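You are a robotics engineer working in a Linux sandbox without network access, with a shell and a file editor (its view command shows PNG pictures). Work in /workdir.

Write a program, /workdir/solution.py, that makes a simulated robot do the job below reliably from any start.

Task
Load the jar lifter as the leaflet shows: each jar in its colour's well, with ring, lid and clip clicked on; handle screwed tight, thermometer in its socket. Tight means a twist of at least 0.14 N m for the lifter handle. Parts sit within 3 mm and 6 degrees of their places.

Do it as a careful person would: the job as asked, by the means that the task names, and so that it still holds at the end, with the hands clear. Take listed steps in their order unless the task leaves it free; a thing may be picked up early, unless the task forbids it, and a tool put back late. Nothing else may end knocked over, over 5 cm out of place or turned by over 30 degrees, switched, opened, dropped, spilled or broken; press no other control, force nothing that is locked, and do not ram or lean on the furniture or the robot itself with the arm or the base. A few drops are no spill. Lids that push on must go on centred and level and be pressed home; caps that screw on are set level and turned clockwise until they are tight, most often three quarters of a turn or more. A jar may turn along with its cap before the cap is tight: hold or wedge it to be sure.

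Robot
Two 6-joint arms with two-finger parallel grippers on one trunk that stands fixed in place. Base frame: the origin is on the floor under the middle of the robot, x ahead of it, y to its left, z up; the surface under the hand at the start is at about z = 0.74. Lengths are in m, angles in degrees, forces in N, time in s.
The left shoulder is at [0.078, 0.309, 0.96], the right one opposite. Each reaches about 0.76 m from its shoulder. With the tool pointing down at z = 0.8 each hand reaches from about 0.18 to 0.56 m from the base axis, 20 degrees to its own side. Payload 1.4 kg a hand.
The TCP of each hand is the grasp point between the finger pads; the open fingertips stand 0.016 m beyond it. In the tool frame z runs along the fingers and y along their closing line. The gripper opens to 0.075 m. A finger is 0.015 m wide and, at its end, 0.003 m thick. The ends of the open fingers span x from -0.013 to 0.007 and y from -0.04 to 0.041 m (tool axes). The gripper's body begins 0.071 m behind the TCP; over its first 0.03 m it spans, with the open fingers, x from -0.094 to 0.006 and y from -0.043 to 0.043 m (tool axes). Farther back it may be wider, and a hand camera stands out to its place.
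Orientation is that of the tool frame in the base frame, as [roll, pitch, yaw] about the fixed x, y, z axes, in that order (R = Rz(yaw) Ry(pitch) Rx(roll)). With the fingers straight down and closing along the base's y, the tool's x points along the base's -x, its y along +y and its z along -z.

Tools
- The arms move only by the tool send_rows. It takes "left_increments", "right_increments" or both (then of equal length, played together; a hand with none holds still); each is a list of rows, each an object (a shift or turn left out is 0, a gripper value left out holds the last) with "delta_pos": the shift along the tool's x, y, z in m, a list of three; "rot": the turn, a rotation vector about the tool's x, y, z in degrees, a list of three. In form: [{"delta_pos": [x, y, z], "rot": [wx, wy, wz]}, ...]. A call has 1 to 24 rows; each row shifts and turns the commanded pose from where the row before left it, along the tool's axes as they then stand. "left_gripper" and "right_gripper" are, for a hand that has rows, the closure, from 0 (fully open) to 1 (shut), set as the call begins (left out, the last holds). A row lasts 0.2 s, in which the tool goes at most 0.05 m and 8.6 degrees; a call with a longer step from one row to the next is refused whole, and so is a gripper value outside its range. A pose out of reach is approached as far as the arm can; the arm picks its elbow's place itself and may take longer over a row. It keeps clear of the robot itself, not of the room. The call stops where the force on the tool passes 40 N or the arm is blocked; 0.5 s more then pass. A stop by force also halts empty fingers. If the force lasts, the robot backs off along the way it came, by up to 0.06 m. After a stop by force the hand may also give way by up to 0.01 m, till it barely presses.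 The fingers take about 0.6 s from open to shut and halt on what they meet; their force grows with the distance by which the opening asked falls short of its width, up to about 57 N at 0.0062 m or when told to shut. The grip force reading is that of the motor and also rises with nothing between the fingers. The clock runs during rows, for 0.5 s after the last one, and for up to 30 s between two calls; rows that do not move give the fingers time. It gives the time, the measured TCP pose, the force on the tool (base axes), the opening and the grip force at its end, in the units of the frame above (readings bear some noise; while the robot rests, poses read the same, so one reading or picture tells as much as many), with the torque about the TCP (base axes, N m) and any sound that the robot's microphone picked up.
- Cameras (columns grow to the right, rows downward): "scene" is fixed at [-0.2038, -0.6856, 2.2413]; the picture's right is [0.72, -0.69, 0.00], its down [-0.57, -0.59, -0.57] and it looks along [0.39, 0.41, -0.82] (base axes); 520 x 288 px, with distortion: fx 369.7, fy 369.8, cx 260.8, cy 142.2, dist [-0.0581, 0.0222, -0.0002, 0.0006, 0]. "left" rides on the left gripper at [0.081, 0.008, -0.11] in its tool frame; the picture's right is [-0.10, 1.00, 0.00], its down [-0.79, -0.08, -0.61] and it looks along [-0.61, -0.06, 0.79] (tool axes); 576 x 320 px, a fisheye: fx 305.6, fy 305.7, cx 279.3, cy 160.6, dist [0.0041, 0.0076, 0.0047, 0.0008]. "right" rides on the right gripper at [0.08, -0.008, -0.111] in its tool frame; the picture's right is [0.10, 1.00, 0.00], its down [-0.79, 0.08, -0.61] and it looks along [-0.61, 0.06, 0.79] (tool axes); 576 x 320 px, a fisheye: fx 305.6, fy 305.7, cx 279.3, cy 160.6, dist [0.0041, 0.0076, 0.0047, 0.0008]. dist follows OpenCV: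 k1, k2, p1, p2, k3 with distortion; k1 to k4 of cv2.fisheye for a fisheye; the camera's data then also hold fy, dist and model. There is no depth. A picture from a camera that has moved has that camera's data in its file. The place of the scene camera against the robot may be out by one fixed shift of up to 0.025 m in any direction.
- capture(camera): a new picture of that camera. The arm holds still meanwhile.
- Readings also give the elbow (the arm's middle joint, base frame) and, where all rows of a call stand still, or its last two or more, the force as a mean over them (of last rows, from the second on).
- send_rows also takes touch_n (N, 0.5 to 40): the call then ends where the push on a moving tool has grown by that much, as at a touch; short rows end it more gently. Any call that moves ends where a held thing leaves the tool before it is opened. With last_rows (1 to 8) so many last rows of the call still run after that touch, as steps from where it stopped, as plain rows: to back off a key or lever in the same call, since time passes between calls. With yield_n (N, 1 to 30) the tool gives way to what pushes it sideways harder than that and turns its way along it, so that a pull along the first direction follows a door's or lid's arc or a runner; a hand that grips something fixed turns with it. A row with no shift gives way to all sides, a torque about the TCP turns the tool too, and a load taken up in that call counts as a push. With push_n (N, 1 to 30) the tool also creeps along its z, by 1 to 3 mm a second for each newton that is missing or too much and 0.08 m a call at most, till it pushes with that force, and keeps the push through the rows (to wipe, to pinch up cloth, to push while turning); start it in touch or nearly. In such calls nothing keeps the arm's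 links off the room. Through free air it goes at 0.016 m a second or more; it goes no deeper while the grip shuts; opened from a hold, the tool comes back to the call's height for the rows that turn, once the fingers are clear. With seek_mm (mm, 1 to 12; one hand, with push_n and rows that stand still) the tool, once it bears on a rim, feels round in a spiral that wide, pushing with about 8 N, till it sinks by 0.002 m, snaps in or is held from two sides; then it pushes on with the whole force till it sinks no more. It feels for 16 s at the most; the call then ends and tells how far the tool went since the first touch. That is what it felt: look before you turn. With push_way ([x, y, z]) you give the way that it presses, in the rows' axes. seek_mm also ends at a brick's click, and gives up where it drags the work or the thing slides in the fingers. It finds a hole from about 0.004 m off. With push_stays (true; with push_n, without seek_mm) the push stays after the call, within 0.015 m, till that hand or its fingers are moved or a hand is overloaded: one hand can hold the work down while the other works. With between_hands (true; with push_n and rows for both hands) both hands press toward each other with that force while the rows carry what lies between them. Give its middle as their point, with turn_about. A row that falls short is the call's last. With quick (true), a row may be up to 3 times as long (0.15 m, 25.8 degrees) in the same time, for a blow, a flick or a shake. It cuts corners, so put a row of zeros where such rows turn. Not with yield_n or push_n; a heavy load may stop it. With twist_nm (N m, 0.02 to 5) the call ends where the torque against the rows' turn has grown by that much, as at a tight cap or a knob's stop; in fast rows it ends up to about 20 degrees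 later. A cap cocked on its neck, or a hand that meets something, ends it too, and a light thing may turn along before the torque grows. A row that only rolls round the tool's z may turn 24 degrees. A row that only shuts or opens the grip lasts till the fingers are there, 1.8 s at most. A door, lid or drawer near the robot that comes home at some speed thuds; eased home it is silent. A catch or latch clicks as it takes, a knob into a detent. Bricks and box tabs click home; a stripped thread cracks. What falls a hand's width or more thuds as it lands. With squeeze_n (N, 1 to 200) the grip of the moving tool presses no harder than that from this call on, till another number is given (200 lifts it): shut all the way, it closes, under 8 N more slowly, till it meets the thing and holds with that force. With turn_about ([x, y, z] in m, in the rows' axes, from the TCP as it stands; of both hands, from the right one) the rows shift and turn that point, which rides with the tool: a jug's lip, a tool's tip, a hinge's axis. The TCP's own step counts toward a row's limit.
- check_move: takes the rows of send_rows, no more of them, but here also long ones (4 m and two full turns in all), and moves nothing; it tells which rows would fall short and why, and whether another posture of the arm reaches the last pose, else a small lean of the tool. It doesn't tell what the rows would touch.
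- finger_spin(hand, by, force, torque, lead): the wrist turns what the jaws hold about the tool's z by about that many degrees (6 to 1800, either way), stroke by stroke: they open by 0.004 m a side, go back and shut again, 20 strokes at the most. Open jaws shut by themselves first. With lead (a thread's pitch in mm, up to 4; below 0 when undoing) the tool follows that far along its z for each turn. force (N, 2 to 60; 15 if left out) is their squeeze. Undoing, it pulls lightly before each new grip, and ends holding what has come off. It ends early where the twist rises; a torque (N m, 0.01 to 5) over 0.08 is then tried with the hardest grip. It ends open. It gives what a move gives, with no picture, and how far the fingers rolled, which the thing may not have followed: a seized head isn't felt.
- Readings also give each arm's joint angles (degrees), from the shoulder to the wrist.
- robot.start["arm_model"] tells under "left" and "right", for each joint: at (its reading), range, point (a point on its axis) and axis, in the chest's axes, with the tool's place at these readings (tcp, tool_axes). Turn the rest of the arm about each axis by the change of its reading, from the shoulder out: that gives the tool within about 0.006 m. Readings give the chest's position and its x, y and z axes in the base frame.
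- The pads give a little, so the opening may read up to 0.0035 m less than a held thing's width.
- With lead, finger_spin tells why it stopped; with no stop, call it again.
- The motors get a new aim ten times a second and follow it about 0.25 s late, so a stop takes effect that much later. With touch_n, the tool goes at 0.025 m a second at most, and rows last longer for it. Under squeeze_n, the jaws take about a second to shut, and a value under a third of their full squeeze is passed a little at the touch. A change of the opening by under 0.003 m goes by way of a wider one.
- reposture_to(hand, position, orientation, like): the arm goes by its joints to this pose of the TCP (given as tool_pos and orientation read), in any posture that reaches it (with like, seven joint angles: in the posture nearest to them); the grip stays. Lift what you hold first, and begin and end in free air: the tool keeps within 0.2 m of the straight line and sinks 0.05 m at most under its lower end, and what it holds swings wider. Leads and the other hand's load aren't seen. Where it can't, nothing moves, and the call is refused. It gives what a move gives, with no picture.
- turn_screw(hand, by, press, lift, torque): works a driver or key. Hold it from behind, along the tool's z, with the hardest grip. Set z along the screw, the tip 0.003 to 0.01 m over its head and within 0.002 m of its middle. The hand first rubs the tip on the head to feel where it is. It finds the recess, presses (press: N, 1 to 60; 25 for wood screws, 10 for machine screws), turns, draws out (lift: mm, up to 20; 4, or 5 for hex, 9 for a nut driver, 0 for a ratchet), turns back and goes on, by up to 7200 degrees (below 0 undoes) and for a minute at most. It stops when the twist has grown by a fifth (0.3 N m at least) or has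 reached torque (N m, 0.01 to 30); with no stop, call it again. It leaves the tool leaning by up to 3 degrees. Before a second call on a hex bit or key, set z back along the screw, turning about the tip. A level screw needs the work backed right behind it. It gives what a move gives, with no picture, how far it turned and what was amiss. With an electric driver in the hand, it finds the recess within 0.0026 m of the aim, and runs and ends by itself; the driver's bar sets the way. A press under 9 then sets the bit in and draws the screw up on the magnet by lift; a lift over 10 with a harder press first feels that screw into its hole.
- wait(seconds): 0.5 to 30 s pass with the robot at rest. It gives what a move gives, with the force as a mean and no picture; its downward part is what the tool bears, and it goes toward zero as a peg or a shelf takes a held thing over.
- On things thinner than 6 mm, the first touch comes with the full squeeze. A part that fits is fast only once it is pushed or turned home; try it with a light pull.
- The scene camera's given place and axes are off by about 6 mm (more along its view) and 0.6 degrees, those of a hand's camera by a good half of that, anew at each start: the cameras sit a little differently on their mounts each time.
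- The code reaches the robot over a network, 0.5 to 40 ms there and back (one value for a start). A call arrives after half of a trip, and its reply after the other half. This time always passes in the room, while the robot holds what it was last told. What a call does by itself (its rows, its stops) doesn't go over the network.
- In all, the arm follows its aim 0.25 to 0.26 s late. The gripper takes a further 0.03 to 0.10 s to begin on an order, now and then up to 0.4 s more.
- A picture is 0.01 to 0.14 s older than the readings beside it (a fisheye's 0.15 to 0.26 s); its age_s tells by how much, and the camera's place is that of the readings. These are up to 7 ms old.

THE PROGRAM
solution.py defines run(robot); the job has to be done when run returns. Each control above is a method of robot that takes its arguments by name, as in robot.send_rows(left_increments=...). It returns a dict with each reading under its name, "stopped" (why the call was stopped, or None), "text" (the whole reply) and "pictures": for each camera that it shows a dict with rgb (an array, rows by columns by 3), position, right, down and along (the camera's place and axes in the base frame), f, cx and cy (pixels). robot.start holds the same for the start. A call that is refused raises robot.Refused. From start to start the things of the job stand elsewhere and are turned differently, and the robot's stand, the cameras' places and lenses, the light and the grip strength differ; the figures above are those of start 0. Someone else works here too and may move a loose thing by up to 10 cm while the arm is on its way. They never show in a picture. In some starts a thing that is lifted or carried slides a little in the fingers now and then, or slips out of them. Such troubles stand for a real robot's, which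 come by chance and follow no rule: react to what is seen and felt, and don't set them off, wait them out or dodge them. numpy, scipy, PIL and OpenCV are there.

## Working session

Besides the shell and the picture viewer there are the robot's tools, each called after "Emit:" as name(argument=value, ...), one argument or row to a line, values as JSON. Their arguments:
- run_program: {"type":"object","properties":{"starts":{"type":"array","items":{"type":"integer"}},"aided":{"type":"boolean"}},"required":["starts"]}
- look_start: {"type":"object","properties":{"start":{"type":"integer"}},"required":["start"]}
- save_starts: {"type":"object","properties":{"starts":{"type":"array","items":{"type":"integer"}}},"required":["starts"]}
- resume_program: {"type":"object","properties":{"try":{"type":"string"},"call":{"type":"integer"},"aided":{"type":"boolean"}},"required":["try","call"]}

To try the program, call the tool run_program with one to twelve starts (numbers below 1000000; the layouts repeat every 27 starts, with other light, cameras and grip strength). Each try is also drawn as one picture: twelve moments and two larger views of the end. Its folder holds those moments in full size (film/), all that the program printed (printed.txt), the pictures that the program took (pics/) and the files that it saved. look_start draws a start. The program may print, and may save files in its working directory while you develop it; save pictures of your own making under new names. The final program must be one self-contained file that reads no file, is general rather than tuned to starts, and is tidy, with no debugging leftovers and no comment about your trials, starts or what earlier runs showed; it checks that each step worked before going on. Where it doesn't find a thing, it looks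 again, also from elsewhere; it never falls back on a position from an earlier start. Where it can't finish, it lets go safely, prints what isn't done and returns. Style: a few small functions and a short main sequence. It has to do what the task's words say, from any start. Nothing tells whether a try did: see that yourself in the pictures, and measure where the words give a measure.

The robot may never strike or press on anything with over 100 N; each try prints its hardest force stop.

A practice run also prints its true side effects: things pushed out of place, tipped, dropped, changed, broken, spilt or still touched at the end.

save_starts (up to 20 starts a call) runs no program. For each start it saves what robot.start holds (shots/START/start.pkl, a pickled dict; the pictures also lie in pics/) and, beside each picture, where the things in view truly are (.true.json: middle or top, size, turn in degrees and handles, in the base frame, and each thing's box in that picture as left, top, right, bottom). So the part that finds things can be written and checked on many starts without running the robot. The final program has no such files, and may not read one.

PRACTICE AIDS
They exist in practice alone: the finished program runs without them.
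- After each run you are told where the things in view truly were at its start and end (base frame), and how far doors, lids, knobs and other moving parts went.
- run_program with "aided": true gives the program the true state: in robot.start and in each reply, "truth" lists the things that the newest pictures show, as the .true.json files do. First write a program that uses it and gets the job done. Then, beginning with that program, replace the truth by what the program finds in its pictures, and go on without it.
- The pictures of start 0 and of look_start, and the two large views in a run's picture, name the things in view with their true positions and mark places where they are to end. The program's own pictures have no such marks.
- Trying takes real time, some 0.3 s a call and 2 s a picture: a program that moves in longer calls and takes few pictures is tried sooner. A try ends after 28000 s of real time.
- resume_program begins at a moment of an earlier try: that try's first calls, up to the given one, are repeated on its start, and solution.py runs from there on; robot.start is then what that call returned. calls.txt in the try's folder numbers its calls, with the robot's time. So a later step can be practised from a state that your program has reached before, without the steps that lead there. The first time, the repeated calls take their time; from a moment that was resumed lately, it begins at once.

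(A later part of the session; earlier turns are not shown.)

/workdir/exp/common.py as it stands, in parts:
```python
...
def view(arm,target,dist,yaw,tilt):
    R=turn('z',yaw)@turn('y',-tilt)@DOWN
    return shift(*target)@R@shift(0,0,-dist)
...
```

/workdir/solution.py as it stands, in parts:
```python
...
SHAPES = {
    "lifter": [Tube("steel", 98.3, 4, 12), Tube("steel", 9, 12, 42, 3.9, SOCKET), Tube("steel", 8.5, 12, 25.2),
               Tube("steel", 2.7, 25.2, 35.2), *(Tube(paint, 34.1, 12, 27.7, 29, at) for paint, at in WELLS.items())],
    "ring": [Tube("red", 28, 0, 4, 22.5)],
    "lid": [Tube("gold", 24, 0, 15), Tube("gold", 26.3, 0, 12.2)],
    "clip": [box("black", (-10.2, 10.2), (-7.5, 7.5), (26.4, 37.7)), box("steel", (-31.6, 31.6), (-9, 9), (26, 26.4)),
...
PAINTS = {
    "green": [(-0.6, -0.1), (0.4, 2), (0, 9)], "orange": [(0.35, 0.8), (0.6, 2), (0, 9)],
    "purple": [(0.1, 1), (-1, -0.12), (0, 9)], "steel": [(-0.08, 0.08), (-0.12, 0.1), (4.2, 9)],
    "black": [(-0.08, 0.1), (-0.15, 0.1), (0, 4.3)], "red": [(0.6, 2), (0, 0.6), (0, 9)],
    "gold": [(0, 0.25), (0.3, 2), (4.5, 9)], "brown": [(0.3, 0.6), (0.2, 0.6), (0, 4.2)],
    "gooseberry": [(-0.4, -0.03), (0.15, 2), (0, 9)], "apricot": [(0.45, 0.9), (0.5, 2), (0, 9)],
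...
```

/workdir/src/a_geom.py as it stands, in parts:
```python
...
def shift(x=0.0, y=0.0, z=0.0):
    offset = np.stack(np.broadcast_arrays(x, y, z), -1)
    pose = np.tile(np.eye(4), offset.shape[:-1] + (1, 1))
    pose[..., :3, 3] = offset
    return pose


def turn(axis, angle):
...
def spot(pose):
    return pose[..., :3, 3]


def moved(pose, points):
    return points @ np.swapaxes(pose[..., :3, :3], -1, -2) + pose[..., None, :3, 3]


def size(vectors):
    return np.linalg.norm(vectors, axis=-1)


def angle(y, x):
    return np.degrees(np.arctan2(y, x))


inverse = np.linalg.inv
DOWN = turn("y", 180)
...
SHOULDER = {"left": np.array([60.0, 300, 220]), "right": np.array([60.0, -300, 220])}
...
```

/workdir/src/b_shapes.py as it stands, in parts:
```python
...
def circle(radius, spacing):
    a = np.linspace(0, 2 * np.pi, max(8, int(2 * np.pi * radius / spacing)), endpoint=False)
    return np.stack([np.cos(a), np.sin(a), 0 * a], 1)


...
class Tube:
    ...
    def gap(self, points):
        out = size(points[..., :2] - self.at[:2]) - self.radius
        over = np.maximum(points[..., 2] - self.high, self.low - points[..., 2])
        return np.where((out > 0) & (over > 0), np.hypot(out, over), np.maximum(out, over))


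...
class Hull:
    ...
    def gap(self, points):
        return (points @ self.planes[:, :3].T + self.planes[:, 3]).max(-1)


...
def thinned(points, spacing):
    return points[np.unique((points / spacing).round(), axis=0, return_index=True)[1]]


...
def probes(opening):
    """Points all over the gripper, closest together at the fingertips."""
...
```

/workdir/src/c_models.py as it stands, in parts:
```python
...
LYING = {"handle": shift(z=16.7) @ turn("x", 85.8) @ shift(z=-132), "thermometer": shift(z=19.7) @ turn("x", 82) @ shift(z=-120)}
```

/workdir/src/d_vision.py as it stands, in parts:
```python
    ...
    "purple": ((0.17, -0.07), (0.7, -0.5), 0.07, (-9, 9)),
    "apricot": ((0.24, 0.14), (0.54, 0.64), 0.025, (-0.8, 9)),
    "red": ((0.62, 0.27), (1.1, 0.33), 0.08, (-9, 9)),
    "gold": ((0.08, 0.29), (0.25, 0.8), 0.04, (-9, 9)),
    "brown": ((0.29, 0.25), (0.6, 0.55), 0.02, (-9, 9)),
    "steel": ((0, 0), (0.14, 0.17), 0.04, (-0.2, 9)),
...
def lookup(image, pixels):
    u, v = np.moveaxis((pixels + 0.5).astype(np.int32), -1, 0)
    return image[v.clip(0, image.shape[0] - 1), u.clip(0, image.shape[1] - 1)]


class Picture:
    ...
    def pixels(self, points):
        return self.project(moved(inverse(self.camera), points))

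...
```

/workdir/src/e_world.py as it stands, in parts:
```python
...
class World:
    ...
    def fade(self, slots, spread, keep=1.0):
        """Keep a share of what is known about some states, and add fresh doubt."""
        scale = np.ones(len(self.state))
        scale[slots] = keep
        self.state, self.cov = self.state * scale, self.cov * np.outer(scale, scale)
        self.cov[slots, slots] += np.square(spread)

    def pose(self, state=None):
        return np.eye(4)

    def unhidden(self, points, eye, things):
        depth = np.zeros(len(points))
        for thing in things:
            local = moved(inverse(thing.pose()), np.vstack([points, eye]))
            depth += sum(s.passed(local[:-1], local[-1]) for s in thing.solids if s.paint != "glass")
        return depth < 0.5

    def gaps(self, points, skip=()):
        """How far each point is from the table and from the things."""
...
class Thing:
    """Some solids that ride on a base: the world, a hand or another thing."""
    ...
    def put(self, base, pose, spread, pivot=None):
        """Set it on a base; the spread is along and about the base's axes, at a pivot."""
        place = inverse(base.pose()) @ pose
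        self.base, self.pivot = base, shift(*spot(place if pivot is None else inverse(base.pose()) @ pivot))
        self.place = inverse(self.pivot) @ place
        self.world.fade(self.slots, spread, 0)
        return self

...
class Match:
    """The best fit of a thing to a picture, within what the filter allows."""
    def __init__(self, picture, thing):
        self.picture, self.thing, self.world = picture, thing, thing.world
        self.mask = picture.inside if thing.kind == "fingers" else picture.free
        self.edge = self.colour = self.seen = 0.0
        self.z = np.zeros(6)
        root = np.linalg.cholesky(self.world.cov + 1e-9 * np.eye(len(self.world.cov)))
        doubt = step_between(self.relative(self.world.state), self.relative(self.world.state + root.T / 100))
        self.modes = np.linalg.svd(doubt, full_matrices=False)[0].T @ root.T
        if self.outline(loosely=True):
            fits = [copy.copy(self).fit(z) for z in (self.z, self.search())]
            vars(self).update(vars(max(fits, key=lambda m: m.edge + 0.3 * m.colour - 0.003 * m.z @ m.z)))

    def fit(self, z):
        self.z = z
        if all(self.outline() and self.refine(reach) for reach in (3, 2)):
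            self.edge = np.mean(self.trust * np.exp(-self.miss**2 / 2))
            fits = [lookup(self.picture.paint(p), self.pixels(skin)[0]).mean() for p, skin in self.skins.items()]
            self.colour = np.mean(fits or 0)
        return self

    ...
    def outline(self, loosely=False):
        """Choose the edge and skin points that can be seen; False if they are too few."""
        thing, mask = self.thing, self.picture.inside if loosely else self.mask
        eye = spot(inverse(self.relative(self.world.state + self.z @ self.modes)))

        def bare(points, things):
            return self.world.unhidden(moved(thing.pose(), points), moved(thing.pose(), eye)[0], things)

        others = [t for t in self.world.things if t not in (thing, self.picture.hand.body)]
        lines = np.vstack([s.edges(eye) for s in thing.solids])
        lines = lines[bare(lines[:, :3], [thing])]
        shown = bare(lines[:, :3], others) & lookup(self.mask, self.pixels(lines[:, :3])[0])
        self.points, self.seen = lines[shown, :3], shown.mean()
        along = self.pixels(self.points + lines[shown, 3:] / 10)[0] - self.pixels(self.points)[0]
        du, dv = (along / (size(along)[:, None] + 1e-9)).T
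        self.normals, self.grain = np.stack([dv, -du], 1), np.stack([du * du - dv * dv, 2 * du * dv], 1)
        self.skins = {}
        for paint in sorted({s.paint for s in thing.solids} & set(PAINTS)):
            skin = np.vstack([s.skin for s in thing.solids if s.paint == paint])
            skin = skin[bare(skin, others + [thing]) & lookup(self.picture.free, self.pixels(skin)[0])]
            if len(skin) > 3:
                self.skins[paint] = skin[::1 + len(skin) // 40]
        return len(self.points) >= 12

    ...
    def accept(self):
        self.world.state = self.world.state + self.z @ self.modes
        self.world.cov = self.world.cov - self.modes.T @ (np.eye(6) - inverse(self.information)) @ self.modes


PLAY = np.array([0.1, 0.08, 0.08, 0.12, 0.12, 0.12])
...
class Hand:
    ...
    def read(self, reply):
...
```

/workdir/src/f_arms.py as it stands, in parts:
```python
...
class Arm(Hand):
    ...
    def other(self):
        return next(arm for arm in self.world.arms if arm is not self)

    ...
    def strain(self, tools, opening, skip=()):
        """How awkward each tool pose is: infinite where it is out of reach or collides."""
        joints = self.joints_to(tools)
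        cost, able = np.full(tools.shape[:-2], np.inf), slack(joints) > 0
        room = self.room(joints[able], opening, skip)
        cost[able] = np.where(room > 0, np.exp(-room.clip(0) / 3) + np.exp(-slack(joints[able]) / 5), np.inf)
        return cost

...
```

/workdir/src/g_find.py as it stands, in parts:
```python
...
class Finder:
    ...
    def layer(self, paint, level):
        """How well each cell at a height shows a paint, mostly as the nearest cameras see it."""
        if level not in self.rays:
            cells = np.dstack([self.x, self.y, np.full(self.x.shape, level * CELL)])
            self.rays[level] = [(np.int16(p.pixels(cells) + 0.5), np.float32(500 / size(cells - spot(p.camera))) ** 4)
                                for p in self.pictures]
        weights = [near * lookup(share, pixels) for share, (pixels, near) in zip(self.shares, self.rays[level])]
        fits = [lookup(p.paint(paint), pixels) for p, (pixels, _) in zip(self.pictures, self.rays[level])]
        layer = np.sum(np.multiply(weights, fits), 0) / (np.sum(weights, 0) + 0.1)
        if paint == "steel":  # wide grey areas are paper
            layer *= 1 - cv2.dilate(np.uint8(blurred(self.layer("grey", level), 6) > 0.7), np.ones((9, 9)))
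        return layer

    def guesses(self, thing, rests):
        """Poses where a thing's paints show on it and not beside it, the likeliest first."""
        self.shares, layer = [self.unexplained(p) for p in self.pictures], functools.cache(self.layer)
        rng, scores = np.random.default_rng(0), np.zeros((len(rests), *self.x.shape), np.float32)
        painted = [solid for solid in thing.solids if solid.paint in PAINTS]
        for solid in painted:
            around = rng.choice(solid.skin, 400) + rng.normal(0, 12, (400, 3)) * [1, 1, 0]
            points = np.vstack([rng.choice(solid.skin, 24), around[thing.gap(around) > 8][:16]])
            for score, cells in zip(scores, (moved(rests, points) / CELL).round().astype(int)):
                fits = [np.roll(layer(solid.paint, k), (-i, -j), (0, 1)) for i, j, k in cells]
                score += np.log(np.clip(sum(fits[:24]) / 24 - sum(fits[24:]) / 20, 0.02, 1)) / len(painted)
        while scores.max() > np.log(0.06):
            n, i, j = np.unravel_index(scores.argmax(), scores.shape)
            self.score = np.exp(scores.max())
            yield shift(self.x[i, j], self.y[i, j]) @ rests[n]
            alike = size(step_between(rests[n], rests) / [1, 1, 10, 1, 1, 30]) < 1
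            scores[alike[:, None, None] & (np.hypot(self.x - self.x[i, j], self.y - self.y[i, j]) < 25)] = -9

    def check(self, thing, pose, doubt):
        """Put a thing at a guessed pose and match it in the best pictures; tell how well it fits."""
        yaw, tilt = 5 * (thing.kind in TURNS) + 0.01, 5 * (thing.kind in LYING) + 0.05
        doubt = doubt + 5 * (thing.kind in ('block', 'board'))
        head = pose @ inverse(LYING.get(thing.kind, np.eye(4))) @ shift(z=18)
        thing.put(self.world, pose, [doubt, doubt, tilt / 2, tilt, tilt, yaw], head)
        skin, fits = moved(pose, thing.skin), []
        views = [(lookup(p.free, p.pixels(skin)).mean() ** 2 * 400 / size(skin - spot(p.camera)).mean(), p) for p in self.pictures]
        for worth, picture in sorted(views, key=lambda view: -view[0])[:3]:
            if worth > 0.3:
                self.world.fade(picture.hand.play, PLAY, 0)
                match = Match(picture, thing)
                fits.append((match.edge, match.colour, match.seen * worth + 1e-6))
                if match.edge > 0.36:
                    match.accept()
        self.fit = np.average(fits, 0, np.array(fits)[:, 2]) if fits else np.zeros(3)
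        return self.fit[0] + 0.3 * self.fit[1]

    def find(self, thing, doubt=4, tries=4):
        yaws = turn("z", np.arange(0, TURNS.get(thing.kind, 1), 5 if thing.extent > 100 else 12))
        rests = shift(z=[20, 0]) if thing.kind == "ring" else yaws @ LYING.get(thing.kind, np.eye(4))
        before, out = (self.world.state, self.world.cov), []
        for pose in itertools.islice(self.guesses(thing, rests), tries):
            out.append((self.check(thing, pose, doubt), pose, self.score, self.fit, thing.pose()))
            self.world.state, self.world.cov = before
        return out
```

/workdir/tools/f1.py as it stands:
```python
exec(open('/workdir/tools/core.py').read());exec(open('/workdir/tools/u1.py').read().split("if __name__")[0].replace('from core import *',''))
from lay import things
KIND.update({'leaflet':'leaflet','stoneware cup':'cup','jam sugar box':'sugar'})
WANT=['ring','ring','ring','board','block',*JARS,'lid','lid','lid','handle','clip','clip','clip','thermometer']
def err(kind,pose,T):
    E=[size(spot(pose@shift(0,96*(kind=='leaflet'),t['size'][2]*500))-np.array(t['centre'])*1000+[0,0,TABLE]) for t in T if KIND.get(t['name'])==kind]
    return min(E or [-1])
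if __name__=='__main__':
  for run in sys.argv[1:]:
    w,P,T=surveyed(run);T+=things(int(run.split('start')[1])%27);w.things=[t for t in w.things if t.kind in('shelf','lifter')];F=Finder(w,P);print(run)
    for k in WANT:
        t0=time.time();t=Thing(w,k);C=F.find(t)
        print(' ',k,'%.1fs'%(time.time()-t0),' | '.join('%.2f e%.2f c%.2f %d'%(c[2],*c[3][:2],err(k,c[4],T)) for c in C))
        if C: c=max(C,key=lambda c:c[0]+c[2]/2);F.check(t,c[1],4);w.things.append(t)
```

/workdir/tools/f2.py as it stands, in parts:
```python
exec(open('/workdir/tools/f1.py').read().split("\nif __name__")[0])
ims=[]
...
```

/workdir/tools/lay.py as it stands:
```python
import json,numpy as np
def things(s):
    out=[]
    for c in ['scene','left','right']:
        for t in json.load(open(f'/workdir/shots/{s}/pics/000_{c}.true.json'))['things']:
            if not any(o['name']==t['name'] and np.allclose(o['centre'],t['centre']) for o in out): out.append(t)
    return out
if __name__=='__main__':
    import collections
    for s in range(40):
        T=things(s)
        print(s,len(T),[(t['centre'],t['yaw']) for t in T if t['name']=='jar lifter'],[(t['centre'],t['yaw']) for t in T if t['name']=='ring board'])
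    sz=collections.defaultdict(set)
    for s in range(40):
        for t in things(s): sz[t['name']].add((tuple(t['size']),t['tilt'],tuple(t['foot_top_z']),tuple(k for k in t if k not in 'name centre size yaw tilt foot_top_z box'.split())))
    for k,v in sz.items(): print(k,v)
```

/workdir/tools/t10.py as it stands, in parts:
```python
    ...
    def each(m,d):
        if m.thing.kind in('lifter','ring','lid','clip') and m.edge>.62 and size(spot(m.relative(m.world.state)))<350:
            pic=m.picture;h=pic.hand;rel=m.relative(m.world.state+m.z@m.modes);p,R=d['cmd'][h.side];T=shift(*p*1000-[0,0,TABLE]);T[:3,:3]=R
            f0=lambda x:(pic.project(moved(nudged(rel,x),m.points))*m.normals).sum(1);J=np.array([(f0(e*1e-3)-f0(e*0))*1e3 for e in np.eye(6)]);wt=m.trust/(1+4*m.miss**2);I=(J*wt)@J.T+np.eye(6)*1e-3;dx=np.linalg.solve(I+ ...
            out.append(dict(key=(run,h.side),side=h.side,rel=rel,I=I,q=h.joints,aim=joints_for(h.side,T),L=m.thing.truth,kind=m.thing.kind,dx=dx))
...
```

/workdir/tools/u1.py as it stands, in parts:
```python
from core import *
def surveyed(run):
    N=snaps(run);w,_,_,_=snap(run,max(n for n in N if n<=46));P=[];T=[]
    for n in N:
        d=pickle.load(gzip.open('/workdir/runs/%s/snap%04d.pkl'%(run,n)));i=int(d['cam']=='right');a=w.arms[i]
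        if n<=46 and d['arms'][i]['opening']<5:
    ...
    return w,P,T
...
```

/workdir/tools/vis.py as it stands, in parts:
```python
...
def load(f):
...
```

View /workdir/view/a.png

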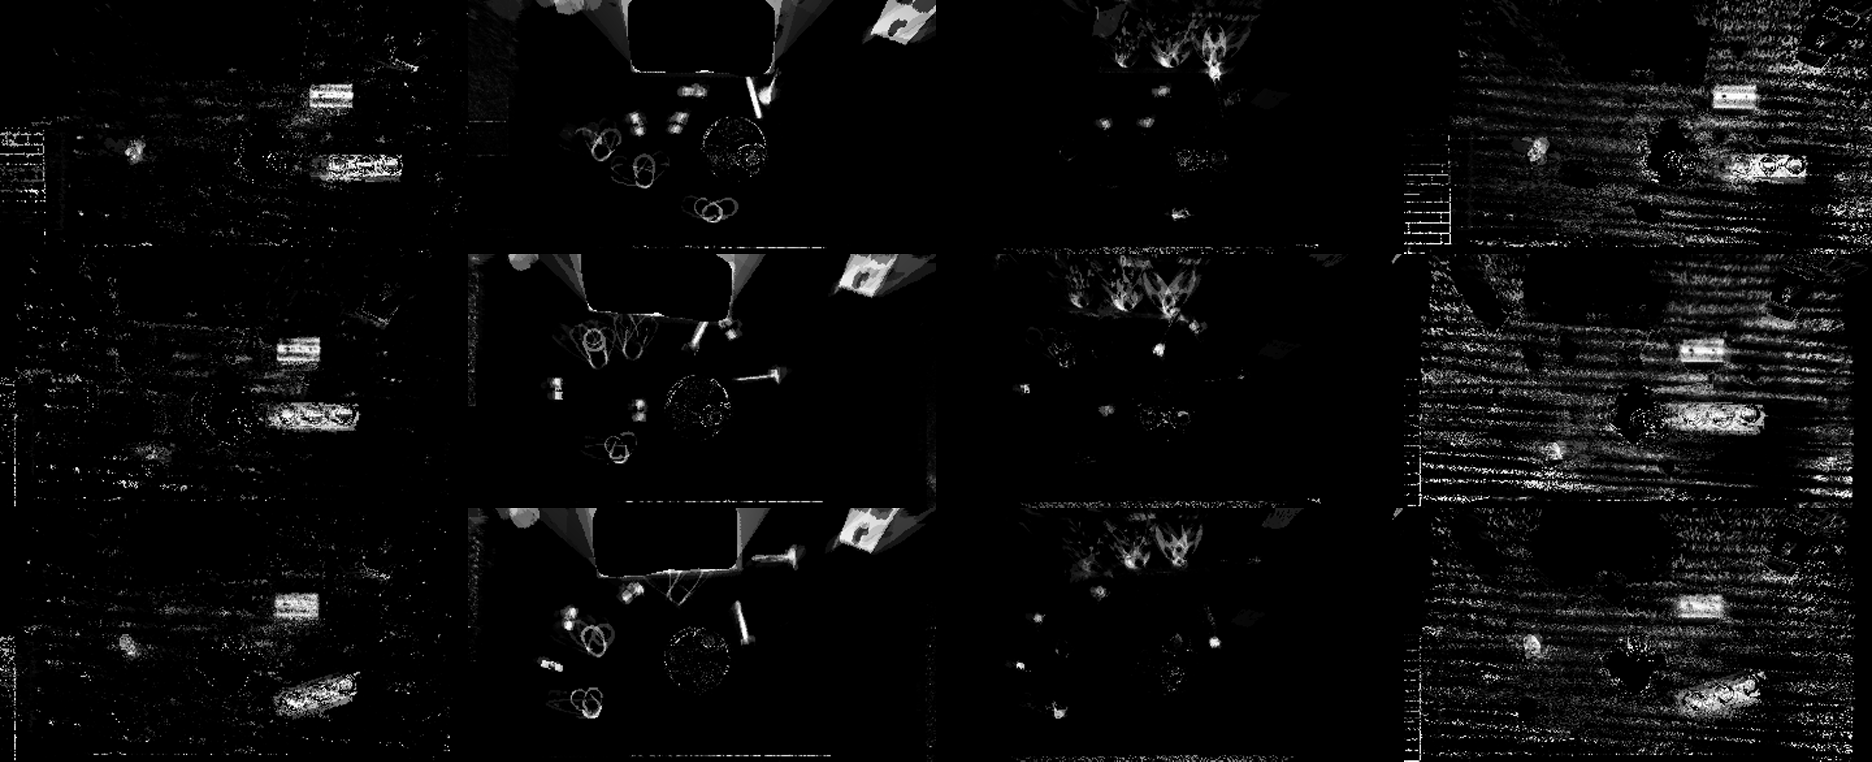

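```bash
cd /workdir && python3 - <<'E'
s=open('src/g_find.py').read()
s=s.replace('''            around = rng.choice(solid.skin, 400) + rng.normal(0, 12, (400, 3)) * [1, 1, 0]
            points = np.vstack([rng.choice(solid.skin, 24), around[thing.gap(around) > 8][:16]])
''','''            top = solid.skin[solid.gap(solid.skin + rests[0, 2, :3]) > 0.3]
            around = rng.choice(top, 400) + rng.normal(0, [12, 12, 0], (400, 3)) @ rests[0, :3, :3]
            points = np.vstack([top[np.arange(24) * len(top) // 24], around[thing.gap(around) > 8][:24]])
''').replace("sum(fits[24:]) / 20","sum(fits[24:]) / 28").replace("6) > 0.7), np.ones((9, 9))","6) > 0.62), np.ones((9, 9))")
open('src/g_find.py','w').write(s)
s=open('tools/f1.py').read()
s=s.replace("        print(' ',k,'%.1fs'","        c=max(C,key=lambda c:c[0]+c[2]/2) if C else None\n        if c is None or c[3][0]<.58 or err(k,c[4],T)>5 or c[2]<.3: print(' ',k,'%.1fs'")
open('tools/f1.py','w').write(s)
E
cat > tools/par.sh <<'E'
#!/bin/bash
# par.sh script args... : run script once per arg, two at a time, output in order
s=$1;shift;d=$(mktemp -d);printf '%s\n' "$@" | xargs -P2 -I{} sh -c "python3 $s {} > $d/{} 2>&1";for a in "$@";do cat $d/$a;done;rm -r $d
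E
chmod +x tools/par.sh; time tools/par.sh tools/f1.py $(cd runs; ls -d 01[456]_*/ | tr -d /)
```

```text
014_start19
014_start2
014_start7
015_start0
015_start13
  apricot jar 2.0s 0.51 e0.27 c0.60 525 | 0.46 e0.56 c0.55 5 | 0.45 e0.17 c0.52 338 | 0.39 e0.45 c0.57 487
015_start9
  thermometer 4.4s 0.75 e0.32 c0.79 271 | 0.70 e0.29 c0.66 265 | 0.64 e0.33 c0.76 268 | 0.64 e0.33 c0.67 263
016_start27
  gooseberry jar 1.9s 0.78 e0.49 c0.71 9 | 0.41 e0.47 c0.64 14 | 0.32 e0.14 c0.34 244 | 0.26 e0.22 c0.22 216
016_start31
016_start39
  gooseberry jar 1.5s 0.77 e0.63 c0.93 5 | 0.57 e0.27 c0.36 44 | 0.40 e0.75 c0.86 2 | 0.35 e0.19 c0.37 153
  apricot jar 1.0s 0.57 e0.57 c0.59 5 | 0.49 e0.29 c0.51 330 | 0.48 e0.14 c0.43 660 | 0.44 e0.19 c0.44 705
016_start40
  apricot jar 1.9s 0.47 e0.51 c0.46 6 | 0.42 e0.24 c0.48 548 | 0.39 e0.40 c0.56 492 | 0.37 e0.17 c0.22 650
016_start41
  gooseberry jar 1.9s 0.80 e0.55 c0.71 4 | 0.44 e0.44 c0.73 12 | 0.32 e0.24 c0.25 305 | 0.29 e0.43 c0.08 326
016_start42
  apricot jar 1.0s 0.72 e0.02 c0.56 352 | 0.54 e0.13 c0.42 1070 | 0.52 e0.25 c0.26 377 | 0.47 e0.23 c0.27 345
  thermometer 2.8s 0.60 e0.63 c0.71 9 | 0.56 e0.62 c0.67 8 | 0.56 e0.45 c0.61 392 | 0.53 e0.45 c0.30 410
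016_start43
  plum jar 1.7s 0.71 e0.55 c0.52 6 | 0.32 e0.39 c0.44 24 | 0.17 e0.27 c0.00 553 | 0.14 e0.29 c0.19 67
  thermometer 3.6s 0.77 e0.57 c0.77 16 | 0.71 e0.60 c0.79 14 | 0.63 e0.56 c0.76 17 | 0.58 e0.46 c0.31 324
016_start44
016_start45
  ring 1.6s 0.52 e0.52 c0.67 80 | 0.50 e0.44 c0.34 1 | 0.50 e0.64 c0.69 64 | 0.49 e0.67 c0.65 68
  ring 1.7s 0.52 e0.52 c0.67 80 | 0.50 e0.44 c0.34 1 | 0.50 e0.63 c0.69 63 | 0.45 e0.38 c0.36 76
  board 2.9s 0.45 e0.29 c0.38 28 | 0.44 e0.32 c0.43 346 | 0.41 e0.39 c0.41 66 | 0.39 e0.56 c0.29 3
  apricot jar 2.1s 0.72 e0.52 c0.45 1 | 0.51 e0.38 c0.45 12 | 0.46 e0.26 c0.45 513 | 0.43 e0.31 c0.40 436
  plum jar 2.2s 0.49 e0.50 c0.38 2 | 0.35 e0.30 c0.33 22 | 0.26 e0.34 c0.32 72 | 0.15 e0.36 c0.23 214
  lid 2.3s 0.87 e0.79 c0.84 59 | 0.80 e0.78 c0.84 63 | 0.73 e0.80 c0.80 65 | 0.64 e0.15 c0.75 457
  lid 1.6s 0.80 e0.77 c0.84 63 | 0.73 e0.79 c0.80 64 | 0.64 e0.15 c0.77 457 | 0.54 e0.18 c0.71 435
  lid 1.7s 0.73 e0.80 c0.80 64 | 0.64 e0.14 c0.75 457 | 0.54 e0.16 c0.67 435 | 0.54 e0.17 c0.63 348
  handle 4.4s 0.46 e0.35 c0.41 364 | 0.41 e0.32 c0.43 358 | 0.41 e0.33 c0.39 363 | 0.40 e0.45 c0.54 68
  thermometer 3.8s 0.71 e0.56 c0.54 57 | 0.66 e0.55 c0.54 58 | 0.59 e0.42 c0.32 464 | 0.58 e0.39 c0.33 459
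016_start48
  apricot jar 1.3s 0.69 e0.03 c0.74 229 | 0.66 e0.14 c0.57 75 | 0.55 e0.27 c0.53 59 | 0.55 e0.04 c0.38 295
016_start49
  gooseberry jar 2.0s 0.66 e0.49 c0.78 8 | 0.48 e0.34 c0.68 26 | 0.28 e0.52 c0.85 6 | 0.26 e0.20 c0.33 423
  apricot jar 2.1s 0.62 e0.56 c0.57 5 | 0.34 e0.33 c0.53 31 | 0.33 e0.24 c0.14 155 | 0.33 e0.31 c0.52 663
  thermometer 3.5s 0.68 e0.31 c0.78 240 | 0.68 e0.27 c0.72 238 | 0.57 e0.32 c0.56 234 | 0.57 e0.44 c0.45 248
016_start53
  block 2.2s 0.55 e0.45 c0.39 -1 | 0.48 e0.33 c0.24 -1 | 0.46 e0.24 c0.57 -1 | 0.45 e0.24 c0.45 -1
  apricot jar 1.3s 0.50 e0.48 c0.56 668 | 0.40 e0.11 c0.43 389 | 0.39 e0.06 c0.36 381 | 0.39 e0.18 c0.15 1013
  plum jar 1.9s 0.44 e0.58 c0.32 2 | 0.42 e0.30 c0.27 32 | 0.23 e0.36 c0.32 25 | 0.21 e0.56 c0.46 5
  thermometer 3.2s 0.63 e0.36 c0.32 404 | 0.63 e0.42 c0.31 404 | 0.62 e0.35 c0.32 412 | 0.59 e0.38 c0.62 408
real	6m23.815s
user	12m22.129s
sys	0m8.141s
```

```bash
cd /workdir && cat > tools/u5.py <<'E'
exec(open('/workdir/tools/f1.py').read().split("\nif __name__")[0])
from scipy.optimize import minimize
if not os.path.exists('view/wood.pkl'):
    W=[]
    for run in sorted(os.path.basename(r) for r in glob.glob('runs/01[456]_*') if os.path.isdir(r) and '45' not in r):
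        w,P,T=surveyed(run);G=np.mgrid[170:560:12,-600:600:12,:1].reshape(3,-1).T;G=G[w.gaps(G+[0,0,70.],w.things[:3])>69.9]
        for p in P: u=p.pixels(G);W.append(lookup(p.tint,u[lookup(p.free,u)])[::3])
    pickle.dump(np.vstack(W),open('view/wood.pkl','wb'))
W=pickle.load(open('view/wood.pkl','rb'));D={k:v[:,:3]+[.05,.1,0] for k,v in pickle.load(open('view/tints.pkl','rb')).items()}
def fit(t,x):
    c,way=t[:,:2]-x[:2],x[2:4]-x[:2];a=size(c-(c@way/(way@way)).clip(0,1)[:,None]*way);return np.exp(-(2*a/abs(x[4])-2).clip(0)**2).mean()
print(len(W),np.percentile(W,[1,10,50,90,99],0)*100)
for name,keys in(('apricot',[('apricot','apricot'),('apricot','body')]),('apricot',[('apricot','body')]),('apricot',[('apricot','apricot')]),('brown',[('block','brown'),('board','brown')])):
    a,b,wd,_=PAINTS[name];x=np.array([*a,*b,wd]);print(name,[round(fit(D[k],x),2) for k in keys],fit(W,x))
    x=minimize(lambda x:4*fit(W,x)-np.mean([fit(D[k],x) for k in keys])+2*x[4]+.1*size(x[2:4]-x[:2]),x,method='Nelder-Mead').x;print('  ',x*100,[round(fit(D[k],x),2) for k in keys],fit(W,x))
E
python3 tools/u5.py
```

```text
29165 [[ 19.2  24.8 -37.6]
 [ 26.1  32.2 -13.4]
 [ 30.0  36.6   5.0]
 [ 33.3  39.7  23.2]
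 [ 35.6  42.5  40.8]]
apricot [0.69, 0.51] 0.05999515723258265
   [18.9 10.2 53.7 50.3  2.9] [0.79, 0.7] 0.007866379381887086
apricot [0.51] 0.05999515723258265
   [25.6 13.0 55.0 56.0  3.3] [0.75] 0.004181268821849079
apricot [0.69] 0.05999515723258265
   [17.5 11.7 39.9 32.6  2.6] [0.78] 0.0037435059587765046
brown [0.65, 0.6] 0.006432961650783546
   [27.8 23.8 54.7 49.8  2.5] [0.77, 0.69] 0.019105516564241833
```

```bash
cd /workdir && python3 - <<'E'
s=open('src/d_vision.py').read()
s=s.replace('((0.24, 0.14), (0.54, 0.64), 0.025,','((0.21, 0.11), (0.54, 0.52), 0.03,').replace('((0.29, 0.25), (0.6, 0.55), 0.02,','((0.28, 0.24), (0.56, 0.51), 0.024,')
open('src/d_vision.py','w').write(s)
s=open('src/g_find.py').read()
s=s.replace("            self.score = np.exp(scores.max())\n","")
s=s[:s.index('    def check(')]+'''    def check(self, thing, pose, doubt):
        """Put a thing at a guessed pose and match it in the best pictures; tell how well it fits."""
        thing.lay(pose, doubt)
        skin, fits, weights = moved(pose, thing.skin), [0], [0.03]
        views = [(lookup(p.free, p.pixels(skin)).mean() ** 2 * 400 / size(skin - spot(p.camera)).mean(), p) for p in self.pictures]
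        for worth, picture in sorted(views, key=lambda view: -view[0])[:3]:
            self.world.fade(picture.hand.play, PLAY, 0)
            match = Match(picture, thing)
            fits, weights = fits + [match.merit], weights + [worth * match.seen**2]
            if match.merit > 0.4:
                match.accept()
            elif match.seen > 0.8:
                break
        return np.average(fits, weights=weights)

    def find(self, thing, doubt=5):
        """Put a thing where it fits best; False, with nothing changed, if it fits nowhere."""
        yaws = turn("z", np.arange(0, TURNS.get(thing.kind, 1), 5 if thing.extent > 70 else 12))
        rests = shift(z=[20, 0]) if thing.kind == "ring" else yaws @ LYING.get(thing.kind, np.eye(4))
        world, known, best, most = self.world, (self.world.state, self.world.cov), None, 0.55
        for n, pose in zip(range(24), self.guesses(thing, rests)):
            merit = self.check(copy.copy(thing), pose, doubt + thing.extent / 25)
            world.state, world.cov = known
            if merit > most:
                best, most = pose, merit
            if most > 0.62 + 0.3 / (1 + n):
                break
        self.note = n, most
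        return best is not None and self.check(thing, best, doubt + thing.extent / 25) > 0

'''
s=''.join(l for l in s.splitlines(True) if not l.startswith('TURNS'))
open('src/g_find.py','w').write(s)
s=open('src/c_models.py').read()
s=s.rstrip()+'''
# After how many degrees each thing that isn't round looks the same again.
TURNS = {"lifter": 360, "handle": 360, "thermometer": 360, "clip": 180, "block": 180, "board": 180}

'''
open('src/c_models.py','w').write(s)
s=open('src/e_world.py').read()
s=s.replace('''    def pose(self, state=None):
        state = self.world.state if''','''    def lay(self, pose, doubt):
        """Set it on the table; a lying thing may also lean on something."""
        lying = self.kind in LYING
        yaw, tilt = doubt * 40 / self.extent * (self.kind in TURNS) + 0.01, 0.5 * doubt * lying + 0.04
        head = pose @ inverse(LYING[self.kind]) @ shift(z=18) if lying else None
        return self.put(self.world, pose, [doubt, doubt, tilt / 2, tilt, tilt, yaw], head)

    def pose(self, state=None):
        state = self.world.state if''')
s=s.replace("self.edge = self.colour = self.seen = 0.0","self.edge = self.colour = self.seen = self.merit = 0.0")
s=s.replace("m.edge + 0.3 * m.colour - 0.003","m.merit - 0.003")
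s=s.replace("            self.colour = np.mean(fits or 0)\n","            self.colour = np.mean(fits or self.edge)\n            self.merit = 0.8 * self.edge + 0.2 * self.colour\n")
s=s.replace("others = [t for t in self.world.things if t not in (thing, self.picture.hand.body)]","others = [t for t in self.world.things if t.slots is not thing.slots and t is not self.picture.hand.body]")
open('src/e_world.py','w').write(s)
s=open('tools/f1.py').read()
s=s[:s.index("    for k in WANT")].replace(";print(run)",";t0=time.time();out=[]")+'''    for k in WANT:
        t=Thing(w,k);ok=F.find(t);e=err(k,t.pose(),T) if ok else 999
        if ok: w.things.append(t)
        if F.note[1]<.63 or e>5: out.append('%s n%d %.2f err%d'%(k,*F.note,e))
    t1=time.time()
    for k in sorted(set(WANT)):
        t=Thing(w,k)
        if F.find(t): out.append('FALSE %s %.2f %s'%(k,F.note[1],spot(t.pose())))
    print(run,'%ds'%(t1-t0),' | '.join(out))
'''
open('tools/f1.py','w').write(s)
E
(tools/par.sh tools/f1.py $(cd runs; ls -d 01[456]_*/ | tr -d / | grep -v t45) > /tmp/f1.txt 2>&1 &) ; for r in 0 9 13; do echo == $r; grep -n -E "PLAN|down|push|turn|released|stroke|screw" runs/015_start$r/log.txt | cut -c1-230 | head -34; done
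```

```text
== 0
1:[47] PLAN handle right 2.21 -50.00
14:[77] down 9 [2.9 3.7 12.9 0.6 -0.8 -0.3] [0.22, 2.28, -1.15]
21: a.glide(seat(up)@inverse(inh()),1,free=F);say('down',up,rel(part,seat()),a.reply[a.side+'_mean force'])
== 9
1:[48] PLAN handle right 1.57 75.00
14:[83] down 9 [1.2 1.8 10.9 0.4 -0.1 -0.2] [-0.27, 0.57, 0.55]
15:[84] down 6 [0.2 1.5 6.2 -0.1 -0.2 0.3] [-0.14, -0.2, 0.37]
16:[85] down 3 [0.1 0.2 2.7 -0.2 -0.1 0.2] [-0.18, -0.19, 0.76]
17:[86] down 0 [0.7 -1.0 -0.3 -0.3 0.0 0.1] [-0.28, -0.07, 0.86]
18:[87] down -3 [-0.2 -0.0 -3.4 -0.3 -0.0 0.1] [0.11, 0.15, 0.99]
19:[88] down -6 [0.9 -0.1 -6.4 -0.1 0.0 -0.1] [-0.68, 0.01, 0.8]
20:[89] push 2 [-9.6 -9.2 -22.9 -2.6 2.2 0.6] [-0.06, -0.31, 0.58]
21:[90] push 5 [-34.7 -35.4 -56.6 -8.2 7.2 1.7] [0.27, 0.2, 0.4]
23:[94] turn 10 [1.4 -2.1 -61.1 -0.3 0.1 -10.1] [0.6 3.1 -2.7 -16.1 -51.6 -49.4]
24:[95] turn 20 [-0.4 -0.7 -61.4 -0.3 0.0 -19.7] [1.0 6.3 -1.6 -50.5 56.1 -151.1]
25:[96] turn 30 [-1.0 -0.4 -61.5 -0.2 0.2 -29.5] [0.6 13.8 -1.5 -114.7 184.5 -441.7]
26:[97] turn 40 [-2.8 -0.1 -61.6 -0.2 0.9 -40.1] [-0.1 -1.3 -2.0 2.6 -66.7 96.3]
27:[101] released [T, F] handle est-true [207.0 403.0 29.6] true [238 -357 12] tilt 86/0.0 yaw 101.0/-92 lifter est-true [-0.0 0.0 0.0] true [445 46 21] tilt 0/0.0 yaw -92.0/-92 [-0.0 -0.0 -56.6 0.0 0.0 -0.0]
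28:[105] screw with left 13 0.00
29:[122] stroke [[-8, -18, -29, -46, -61, -57, -37, -59, -45], [-3, 3, -1, 2, 0, 3, 2, 4, 3]] [-5.5 5.5 -0.4]
31:[130] PLAN thermometer left inf -90.00
== 13
1:[46] PLAN handle right 2.07 -42.00
16:[90] down 9 [0.8 0.3 8.3 0.0 -0.1 -0.3] [0.9, 1.56, 0.09]
17:[91] down 6 [0.6 0.3 7.9 -0.0 -0.1 -0.1] [0.38, 1.61, 1.18]
18:[92] down 3 [0.6 0.1 7.3 -0.0 -0.2 -0.1] [-0.84, 0.28, 2.26]
19:[93] down 0 [2.8 -0.8 6.9 -0.5 -0.8 0.3] [-0.73, 1.34, 4.08]
20:[94] down -3 [4.0 -1.2 6.7 -0.4 -1.1 0.0] [-1.63, 1.34, 4.94]
21:[95] down -6 [4.4 -1.4 6.4 -0.5 -1.2 -0.0] [-2.17, 0.39, 5.06]
22:[96] push 2 [4.5 -1.7 6.6 -0.6 -1.3 0.1] [-0.94, -0.82, 2.39]
23:[97] push 5 [3.9 -1.1 6.1 -0.5 -1.3 0.1] [-0.54, 0.66, 6.46]
25:[101] turn 10 [4.3 -3.7 7.5 -0.5 -0.9 -10.2] [3.0 5.0 -0.9 -76.5 62.3 -128.7]
26:[105] released [T, T] handle est-true [-48.1 57.4 75.0] true [515 -90 25] tilt 98/10.1 yaw 73.0/-92 lifter est-true [-0.1 0.0 0.0] true [456 -39 21] tilt 0/0.0 yaw -92.0/-92 [-0.0 -0.1 2.9 -5.1 8.7 -0.0]
27:[109] screw with left 12 30.00
28:[126] stroke [[-112, -90, -54, -72, -38, -34], [0, 1, 0, 5, 1, 3]] [6.2 -3.2 0.5]
30:[135] PLAN thermometer right 1.83 -42.00
43:[171] down 16 [1.6 1.6 19.2 0.3 -0.4 -0.0] [2.14, 0.13, -0.53]
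44:[172] down 13 [2.1 2.0 16.6 0.4 -0.5 -0.0] [0.01, 0.1, 0.59]
45:[173] down 10 [2.5 1.9 13.4 0.5 -0.6 -0.0] [-0.28, -0.1, 0.52]
46:[174] down 7 [2.3 1.8 10.0 0.4 -0.5 -0.1] [-0.34, 0.23, 0.11]
47:[175] down 4 [2.1 1.0 7.1 0.4 -0.4 -0.0] [-0.69, 0.19, 0.25]
48:[176] down 1 [2.2 2.0 5.5 0.4 -0.5 -0.2] [0.45, -0.33, 0.44]
49:[177] down -2 [2.0 2.6 1.7 0.4 -0.6 -0.1] [-0.15, -0.28, 0.49]
50:[178] down -5 [1.9 1.1 -2.1 0.4 -0.5 -0.3] [-0.4, 0.07, 0.47]
51:[179] push 2 [-0.4 -3.6 -7.9 -1.0 -0.3 0.0] [-0.45, -0.17, 0.4]
52:[180] push 5 [-1.7 -19.7 -24.2 -4.9 -0.5 0.2] [-0.16, -0.09, 1.3]
54:[185] released [T, F] thermometer est-true [-174.0 224.0 51.8] true [552 -260 12] tilt 82/0.0 yaw -45.0/-92 lifter est-true [-0.1 0.0 0.0] true [456 -39 21] tilt 0/0.0 yaw -92.0/-92 [-0.0 -0.0 -24.2 0.0 -0.0 0.0]
```

```bash
cd /workdir && cat /tmp/f1.txt
```

```text
(no output)
```

```bash
cd /workdir && sleep 120; cat /tmp/f1.txt; ps aux | grep f1.py | head -3 | cut -c1-200; cat runs/016_start45/log.txt | head -8 | cut -c1-200; grep -h "left the tool" runs/01*/log.txt | cut -c1-300
```

```text
agent     4488  0.0  0.1   5260  4220 ?        S    05:31   0:00 /bin/bash tools/par.sh tools/f1.py 014_start19 014_start2 014_start7 015_start0 015_start13 015_start9 016_start27 016_start31 016_star
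agent     4506  0.0  0.0   3660  2412 ?        S    05:31   0:00 xargs -P2 -I{} sh -c python3 tools/f1.py {} > /tmp/tmp.4q5SwFltCl/{} 2>&1
agent     4544  0.0  0.1   5260  4220 ?        S    05:34   0:00 sh -c python3 tools/f1.py 015_start13 > /tmp/tmp.4q5SwFltCl/015_start13 2>&1
[48] lid [734.0 -248.0 -0.5] 676.00 1.30
[48] lid [521.0 -294.0 -0.5] 461.04 0.62
[48] lid [529.0 -164.0 -0.5] 488.32 0.62
[48] cpu 8.37
```

```bash
cd /workdir && mkdir -p new && cat > new/h_plan.py <<'E'
# ------------------------------------------------------------------------------------- planning

# Where a part can be gripped: height, width, depth beyond the TCP, the lowest height for the fingertips, spin.
HOLDS = {
    **{jar: [(58, 56, 4, 0, 0)] for jar in JARS},
    "ring": [(2.5, 56, 13, -1, 0)],
    "lid": [(8, 53, 11, 2.5, 0)],
    "clip": [(33, 15, 12, 27.5, 0), (33, 20, 12, 27.5, 90)],
    "handle": [(132, 32, 6, 0, 0), (95, 14, 11, 0, 0), (65, 14, 11, 0, 0), (35, 14, 12, 0, 0)],
    "thermometer": [(120, 38, 6, 0, 0), (90, 6, 12, 0, 0), (60, 6, 12, 0, 0)],
}
SPARE = 13  # the fingers open so much wider than what they grip


class Hold:
    """Tool poses, in a part's frame, that grip one place on it: by spin about the part's axis, and by lean."""

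    def __init__(self, kind, height, width, depth, floor, spin):
        leans = np.arange(-140, 141, 7.0) if kind in LYING else np.arange(-10, 61, 5.0)
        tools = shift(z=height) @ turn("z", spin) @ turn("y", -leans) @ DOWN @ shift(2, 0, -depth)
        tools = shift(z=(floor - moved(tools, probes(0)[:8])[..., 2].min(1)).clip(0)) @ tools
        points = moved(tools, probes(width + 2))
        fits = np.min([solid.gap(points).min(1) for solid in SHAPES[kind]], 0) > 0
        self.width, self.leans = width, leans[fits]
        self.spins = turn("z", np.arange(0, 360, 180 if kind == "clip" else 10))
        self.tools = self.spins[:, None] @ tools[fits]
        self.carrying = np.abs(self.leans) * 0 + (width < 15) / 2 if kind in LYING else (self.leans / 40) ** 2
        self.fitting = (self.leans / 50) ** 2 + (self.leans < -10) + (np.inf if width < 15 else spin / 300)


@functools.cache
def holds(kind):
    return [Hold(kind, *row) for row in HOLDS[kind]]


Grasp = collections.namedtuple("Grasp", "cost arm hold tool")


def cheapest(options):
    return min(options, key=lambda option: option[0])


def backed(tool):
    """A pose from which the camera has the gripped place in full view."""
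    return shift(z=30) @ tool @ shift(z=-45)


def efforts(arm, hold, pose, prior, skip):
    """What each tool pose of a hold costs, with its approach, for a part at this pose; on top of a prior cost."""
    tools, skip = pose @ hold.tools, (arm.other.body, *skip)
    cost = prior + (tools[..., 2, 1] / 0.3) ** 2
    cost[np.abs(tools[..., 2, 1]) > 0.55] = np.inf
    for stage in (tools, shift(z=35) @ tools, backed(tools)):
        able = np.isfinite(cost)
        cost[able] += arm.strain(stage[able], hold.width + SPARE, skip) / 2
    return cost


def leans_at(part, pose, purpose, skip):
    """For each arm and hold, what each lean costs for a part at this pose."""
    return {(arm, hold): efforts(arm, hold, pose, getattr(hold, purpose), skip).min(0)
            for arm in part.world.arms for hold in holds(part.kind)}


def best_grasp(pose, leans, skip):
    """The cheapest grasp of a part at this pose, given what each lean costs at the other end of the trip."""
    costs = {(arm, hold): efforts(arm, hold, pose, prior, skip) for (arm, hold), prior in leans.items()}
    return cheapest(Grasp(cost.min(), arm, hold, hold.tools.reshape(-1, 4, 4)[cost.argmin()])
                    for (arm, hold), cost in costs.items())


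def free_places(part, count):
    """Poses for a part on free stretches of the table."""
    x, y, yaw = part.world.random.uniform([280, -450, 0], [620, 450, 360], (1000, 3)).T
    poses = shift(x, y) @ turn("z", yaw) @ LYING.get(part.kind, np.eye(4))
    room = part.world.gaps(moved(poses, thinned(part.skin, 15)), (part,), table=False).min(1)
    return poses[room > 35][:count]


def viewpoints(arm, target, distances, things=()):
    """Free tool poses from which the camera sees a point, with the cost of each."""
    heading = angle(*(target - SHOULDER[arm.side])[1::-1])
    yaw, tilt, far = (v.ravel() for v in np.meshgrid(np.arange(-90, 91, 15), np.arange(-10, 51, 10), distances))
    tools = shift(*target) @ turn("z", heading + yaw) @ turn("y", -tilt) @ DOWN @ shift(0.42 * far - 80, 0, 111 - 0.9 * far)
    cost = arm.strain(tools, 75, berth=15) + (tilt / 60) ** 2
    screens = [t for t in arm.world.things if t not in (arm.body, *things)]
    for n in np.flatnonzero(np.isfinite(cost)):
        cost[n] += 5 * np.mean(~arm.world.unhidden(target + 12 * circle(1, 1), spot(tools[n] @ arm.lens), screens))
    return tools[np.isfinite(cost)], cost[np.isfinite(cost)]


class Seat:
    """The place of a part on its base; entry is how far above it the two begin to overlap."""

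    def __init__(self, name, kind, base, place, entry):
        self.name, self.kind, self.base, self.place, self.entry = name, kind, base, place, entry

    def pose(self):
        return self.base.pose() @ self.place

    def error(self, part):
        """How far a part is from the seat: sideways, upward, and in tilt."""
        off = inverse(self.pose()) @ part.pose()
        return np.array([size(off[:2, 3]), off[2, 3], angle(size(off[:2, 2]), off[2, 2])])

E
sleep 420; cat /tmp/f1.txt
```

```text
(no output)
```

```bash
cd /workdir && sleep 200; cat /tmp/f1.txt; cat /tmp/tmp.4q5SwFltCl/* 2>/dev/null
```

```text
014_start19 37s handle n23 0.62 err2 | FALSE block 0.75 [ 624.2 -300.6   -0.0]
014_start2 34s handle n23 0.63 err3 | FALSE block 0.74 [ 623.2 -200.3   -0.0] | FALSE board 0.71 [ 456.6 -228.8   -0.0]
014_start7 35s FALSE block 0.78 [ 621.5 -291.5   -0.0]
Traceback (most recent call last):
  File "/workdir/tools/f1.py", line 18, in <module>
    if F.find(t): out.append('FALSE %s %.2f %s'%(k,F.note[1],spot(t.pose())))
       ~~~~~~^^^
  File "/workdir/src/g_find.py", line 79, in find
    self.note = n, most
                ^
UnboundLocalError: cannot access local variable 'n' where it is not associated with a value
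015_start13 29s apricot jar n23 0.59 err1 | FALSE block 0.78 [ 613.4 -245.5   -0.0]
015_start9 26s FALSE block 0.73 [ 624.9 -151.2   -0.0] | FALSE clip 0.75 [625.6 339.3  -0.0]
016_start27 44s gooseberry jar n23 0.60 err1 | FALSE block 0.74 [ 624.4 -200.4   -0.0] | FALSE board 0.75 [ 434.7 -255.8   -0.0] | FALSE clip 0.73 [583.7 207.9   0.0]
016_start31 47s plum jar n15 0.58 err0 | FALSE block 0.72 [ 624.6 -100.2   -0.0] | FALSE board 0.72 [ 521.0 -132.4   -0.0]
016_start39 38s handle n20 0.63 err5 | FALSE block 0.76 [ 611.1 -344.9   -0.0] | FALSE lid 0.75 [ 574.6 -557.4    0.0] | FALSE ring 0.63 [ 440.1 -437.7   20.0]
016_start40 42s apricot jar n23 0.55 err999 | plum jar n13 0.62 err2
016_start41 32s gooseberry jar n23 0.63 err2 | FALSE block 0.75 [ 625.1 -200.7   -0.0] | FALSE board 0.76 [ 435.3 -256.0   -0.0] | FALSE lid 0.79 [ 569.3 -362.8    0.0]
016_start42 24s FALSE block 0.75 [ 624.0 -100.1   -0.0] | FALSE board 0.75 [ 435.3 -155.7   -0.0] | FALSE ring 0.55 [429.5  47.8  20.0]
016_start43 42s plum jar n19 0.57 err3 | thermometer n23 0.63 err13 | FALSE block 0.80 [ 649.8 -115.2   -0.0] | FALSE board 0.73 [ 506.1 -177.5   -0.0] | FALSE lid 0.76 [ 361.4 -240.5    0.0]
016_start44 38s FALSE block 0.67 [ 623.7 -301.3   -0.0] | FALSE lid 0.76 [ 515.5 -253.8    0.0]
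016_start48 32s FALSE apricot jar 0.66 [214.6 240.2   0.0] | FALSE block 0.74 [ 625.5 -200.6   -0.0] | FALSE board 0.72 [ 405.9 -253.2   -0.0]
016_start49 43s gooseberry jar n23 0.59 err5 | thermometer n18 0.67 err5 | FALSE block 0.73 [ 619.9 -194.4   -0.0] | FALSE handle 0.57 [  12.9 -136.7   19.8]
016_start53 44s plum jar n14 0.55 err999 | FALSE block 0.71 [ 625.3 -100.9   -0.0] | FALSE board 0.71 [ 434.9 -156.0   -0.0] | FALSE clip 0.78 [502.5 406.9  -0.0] | FALSE plum jar 0.56 [622.1  12.6  -0.0]
```

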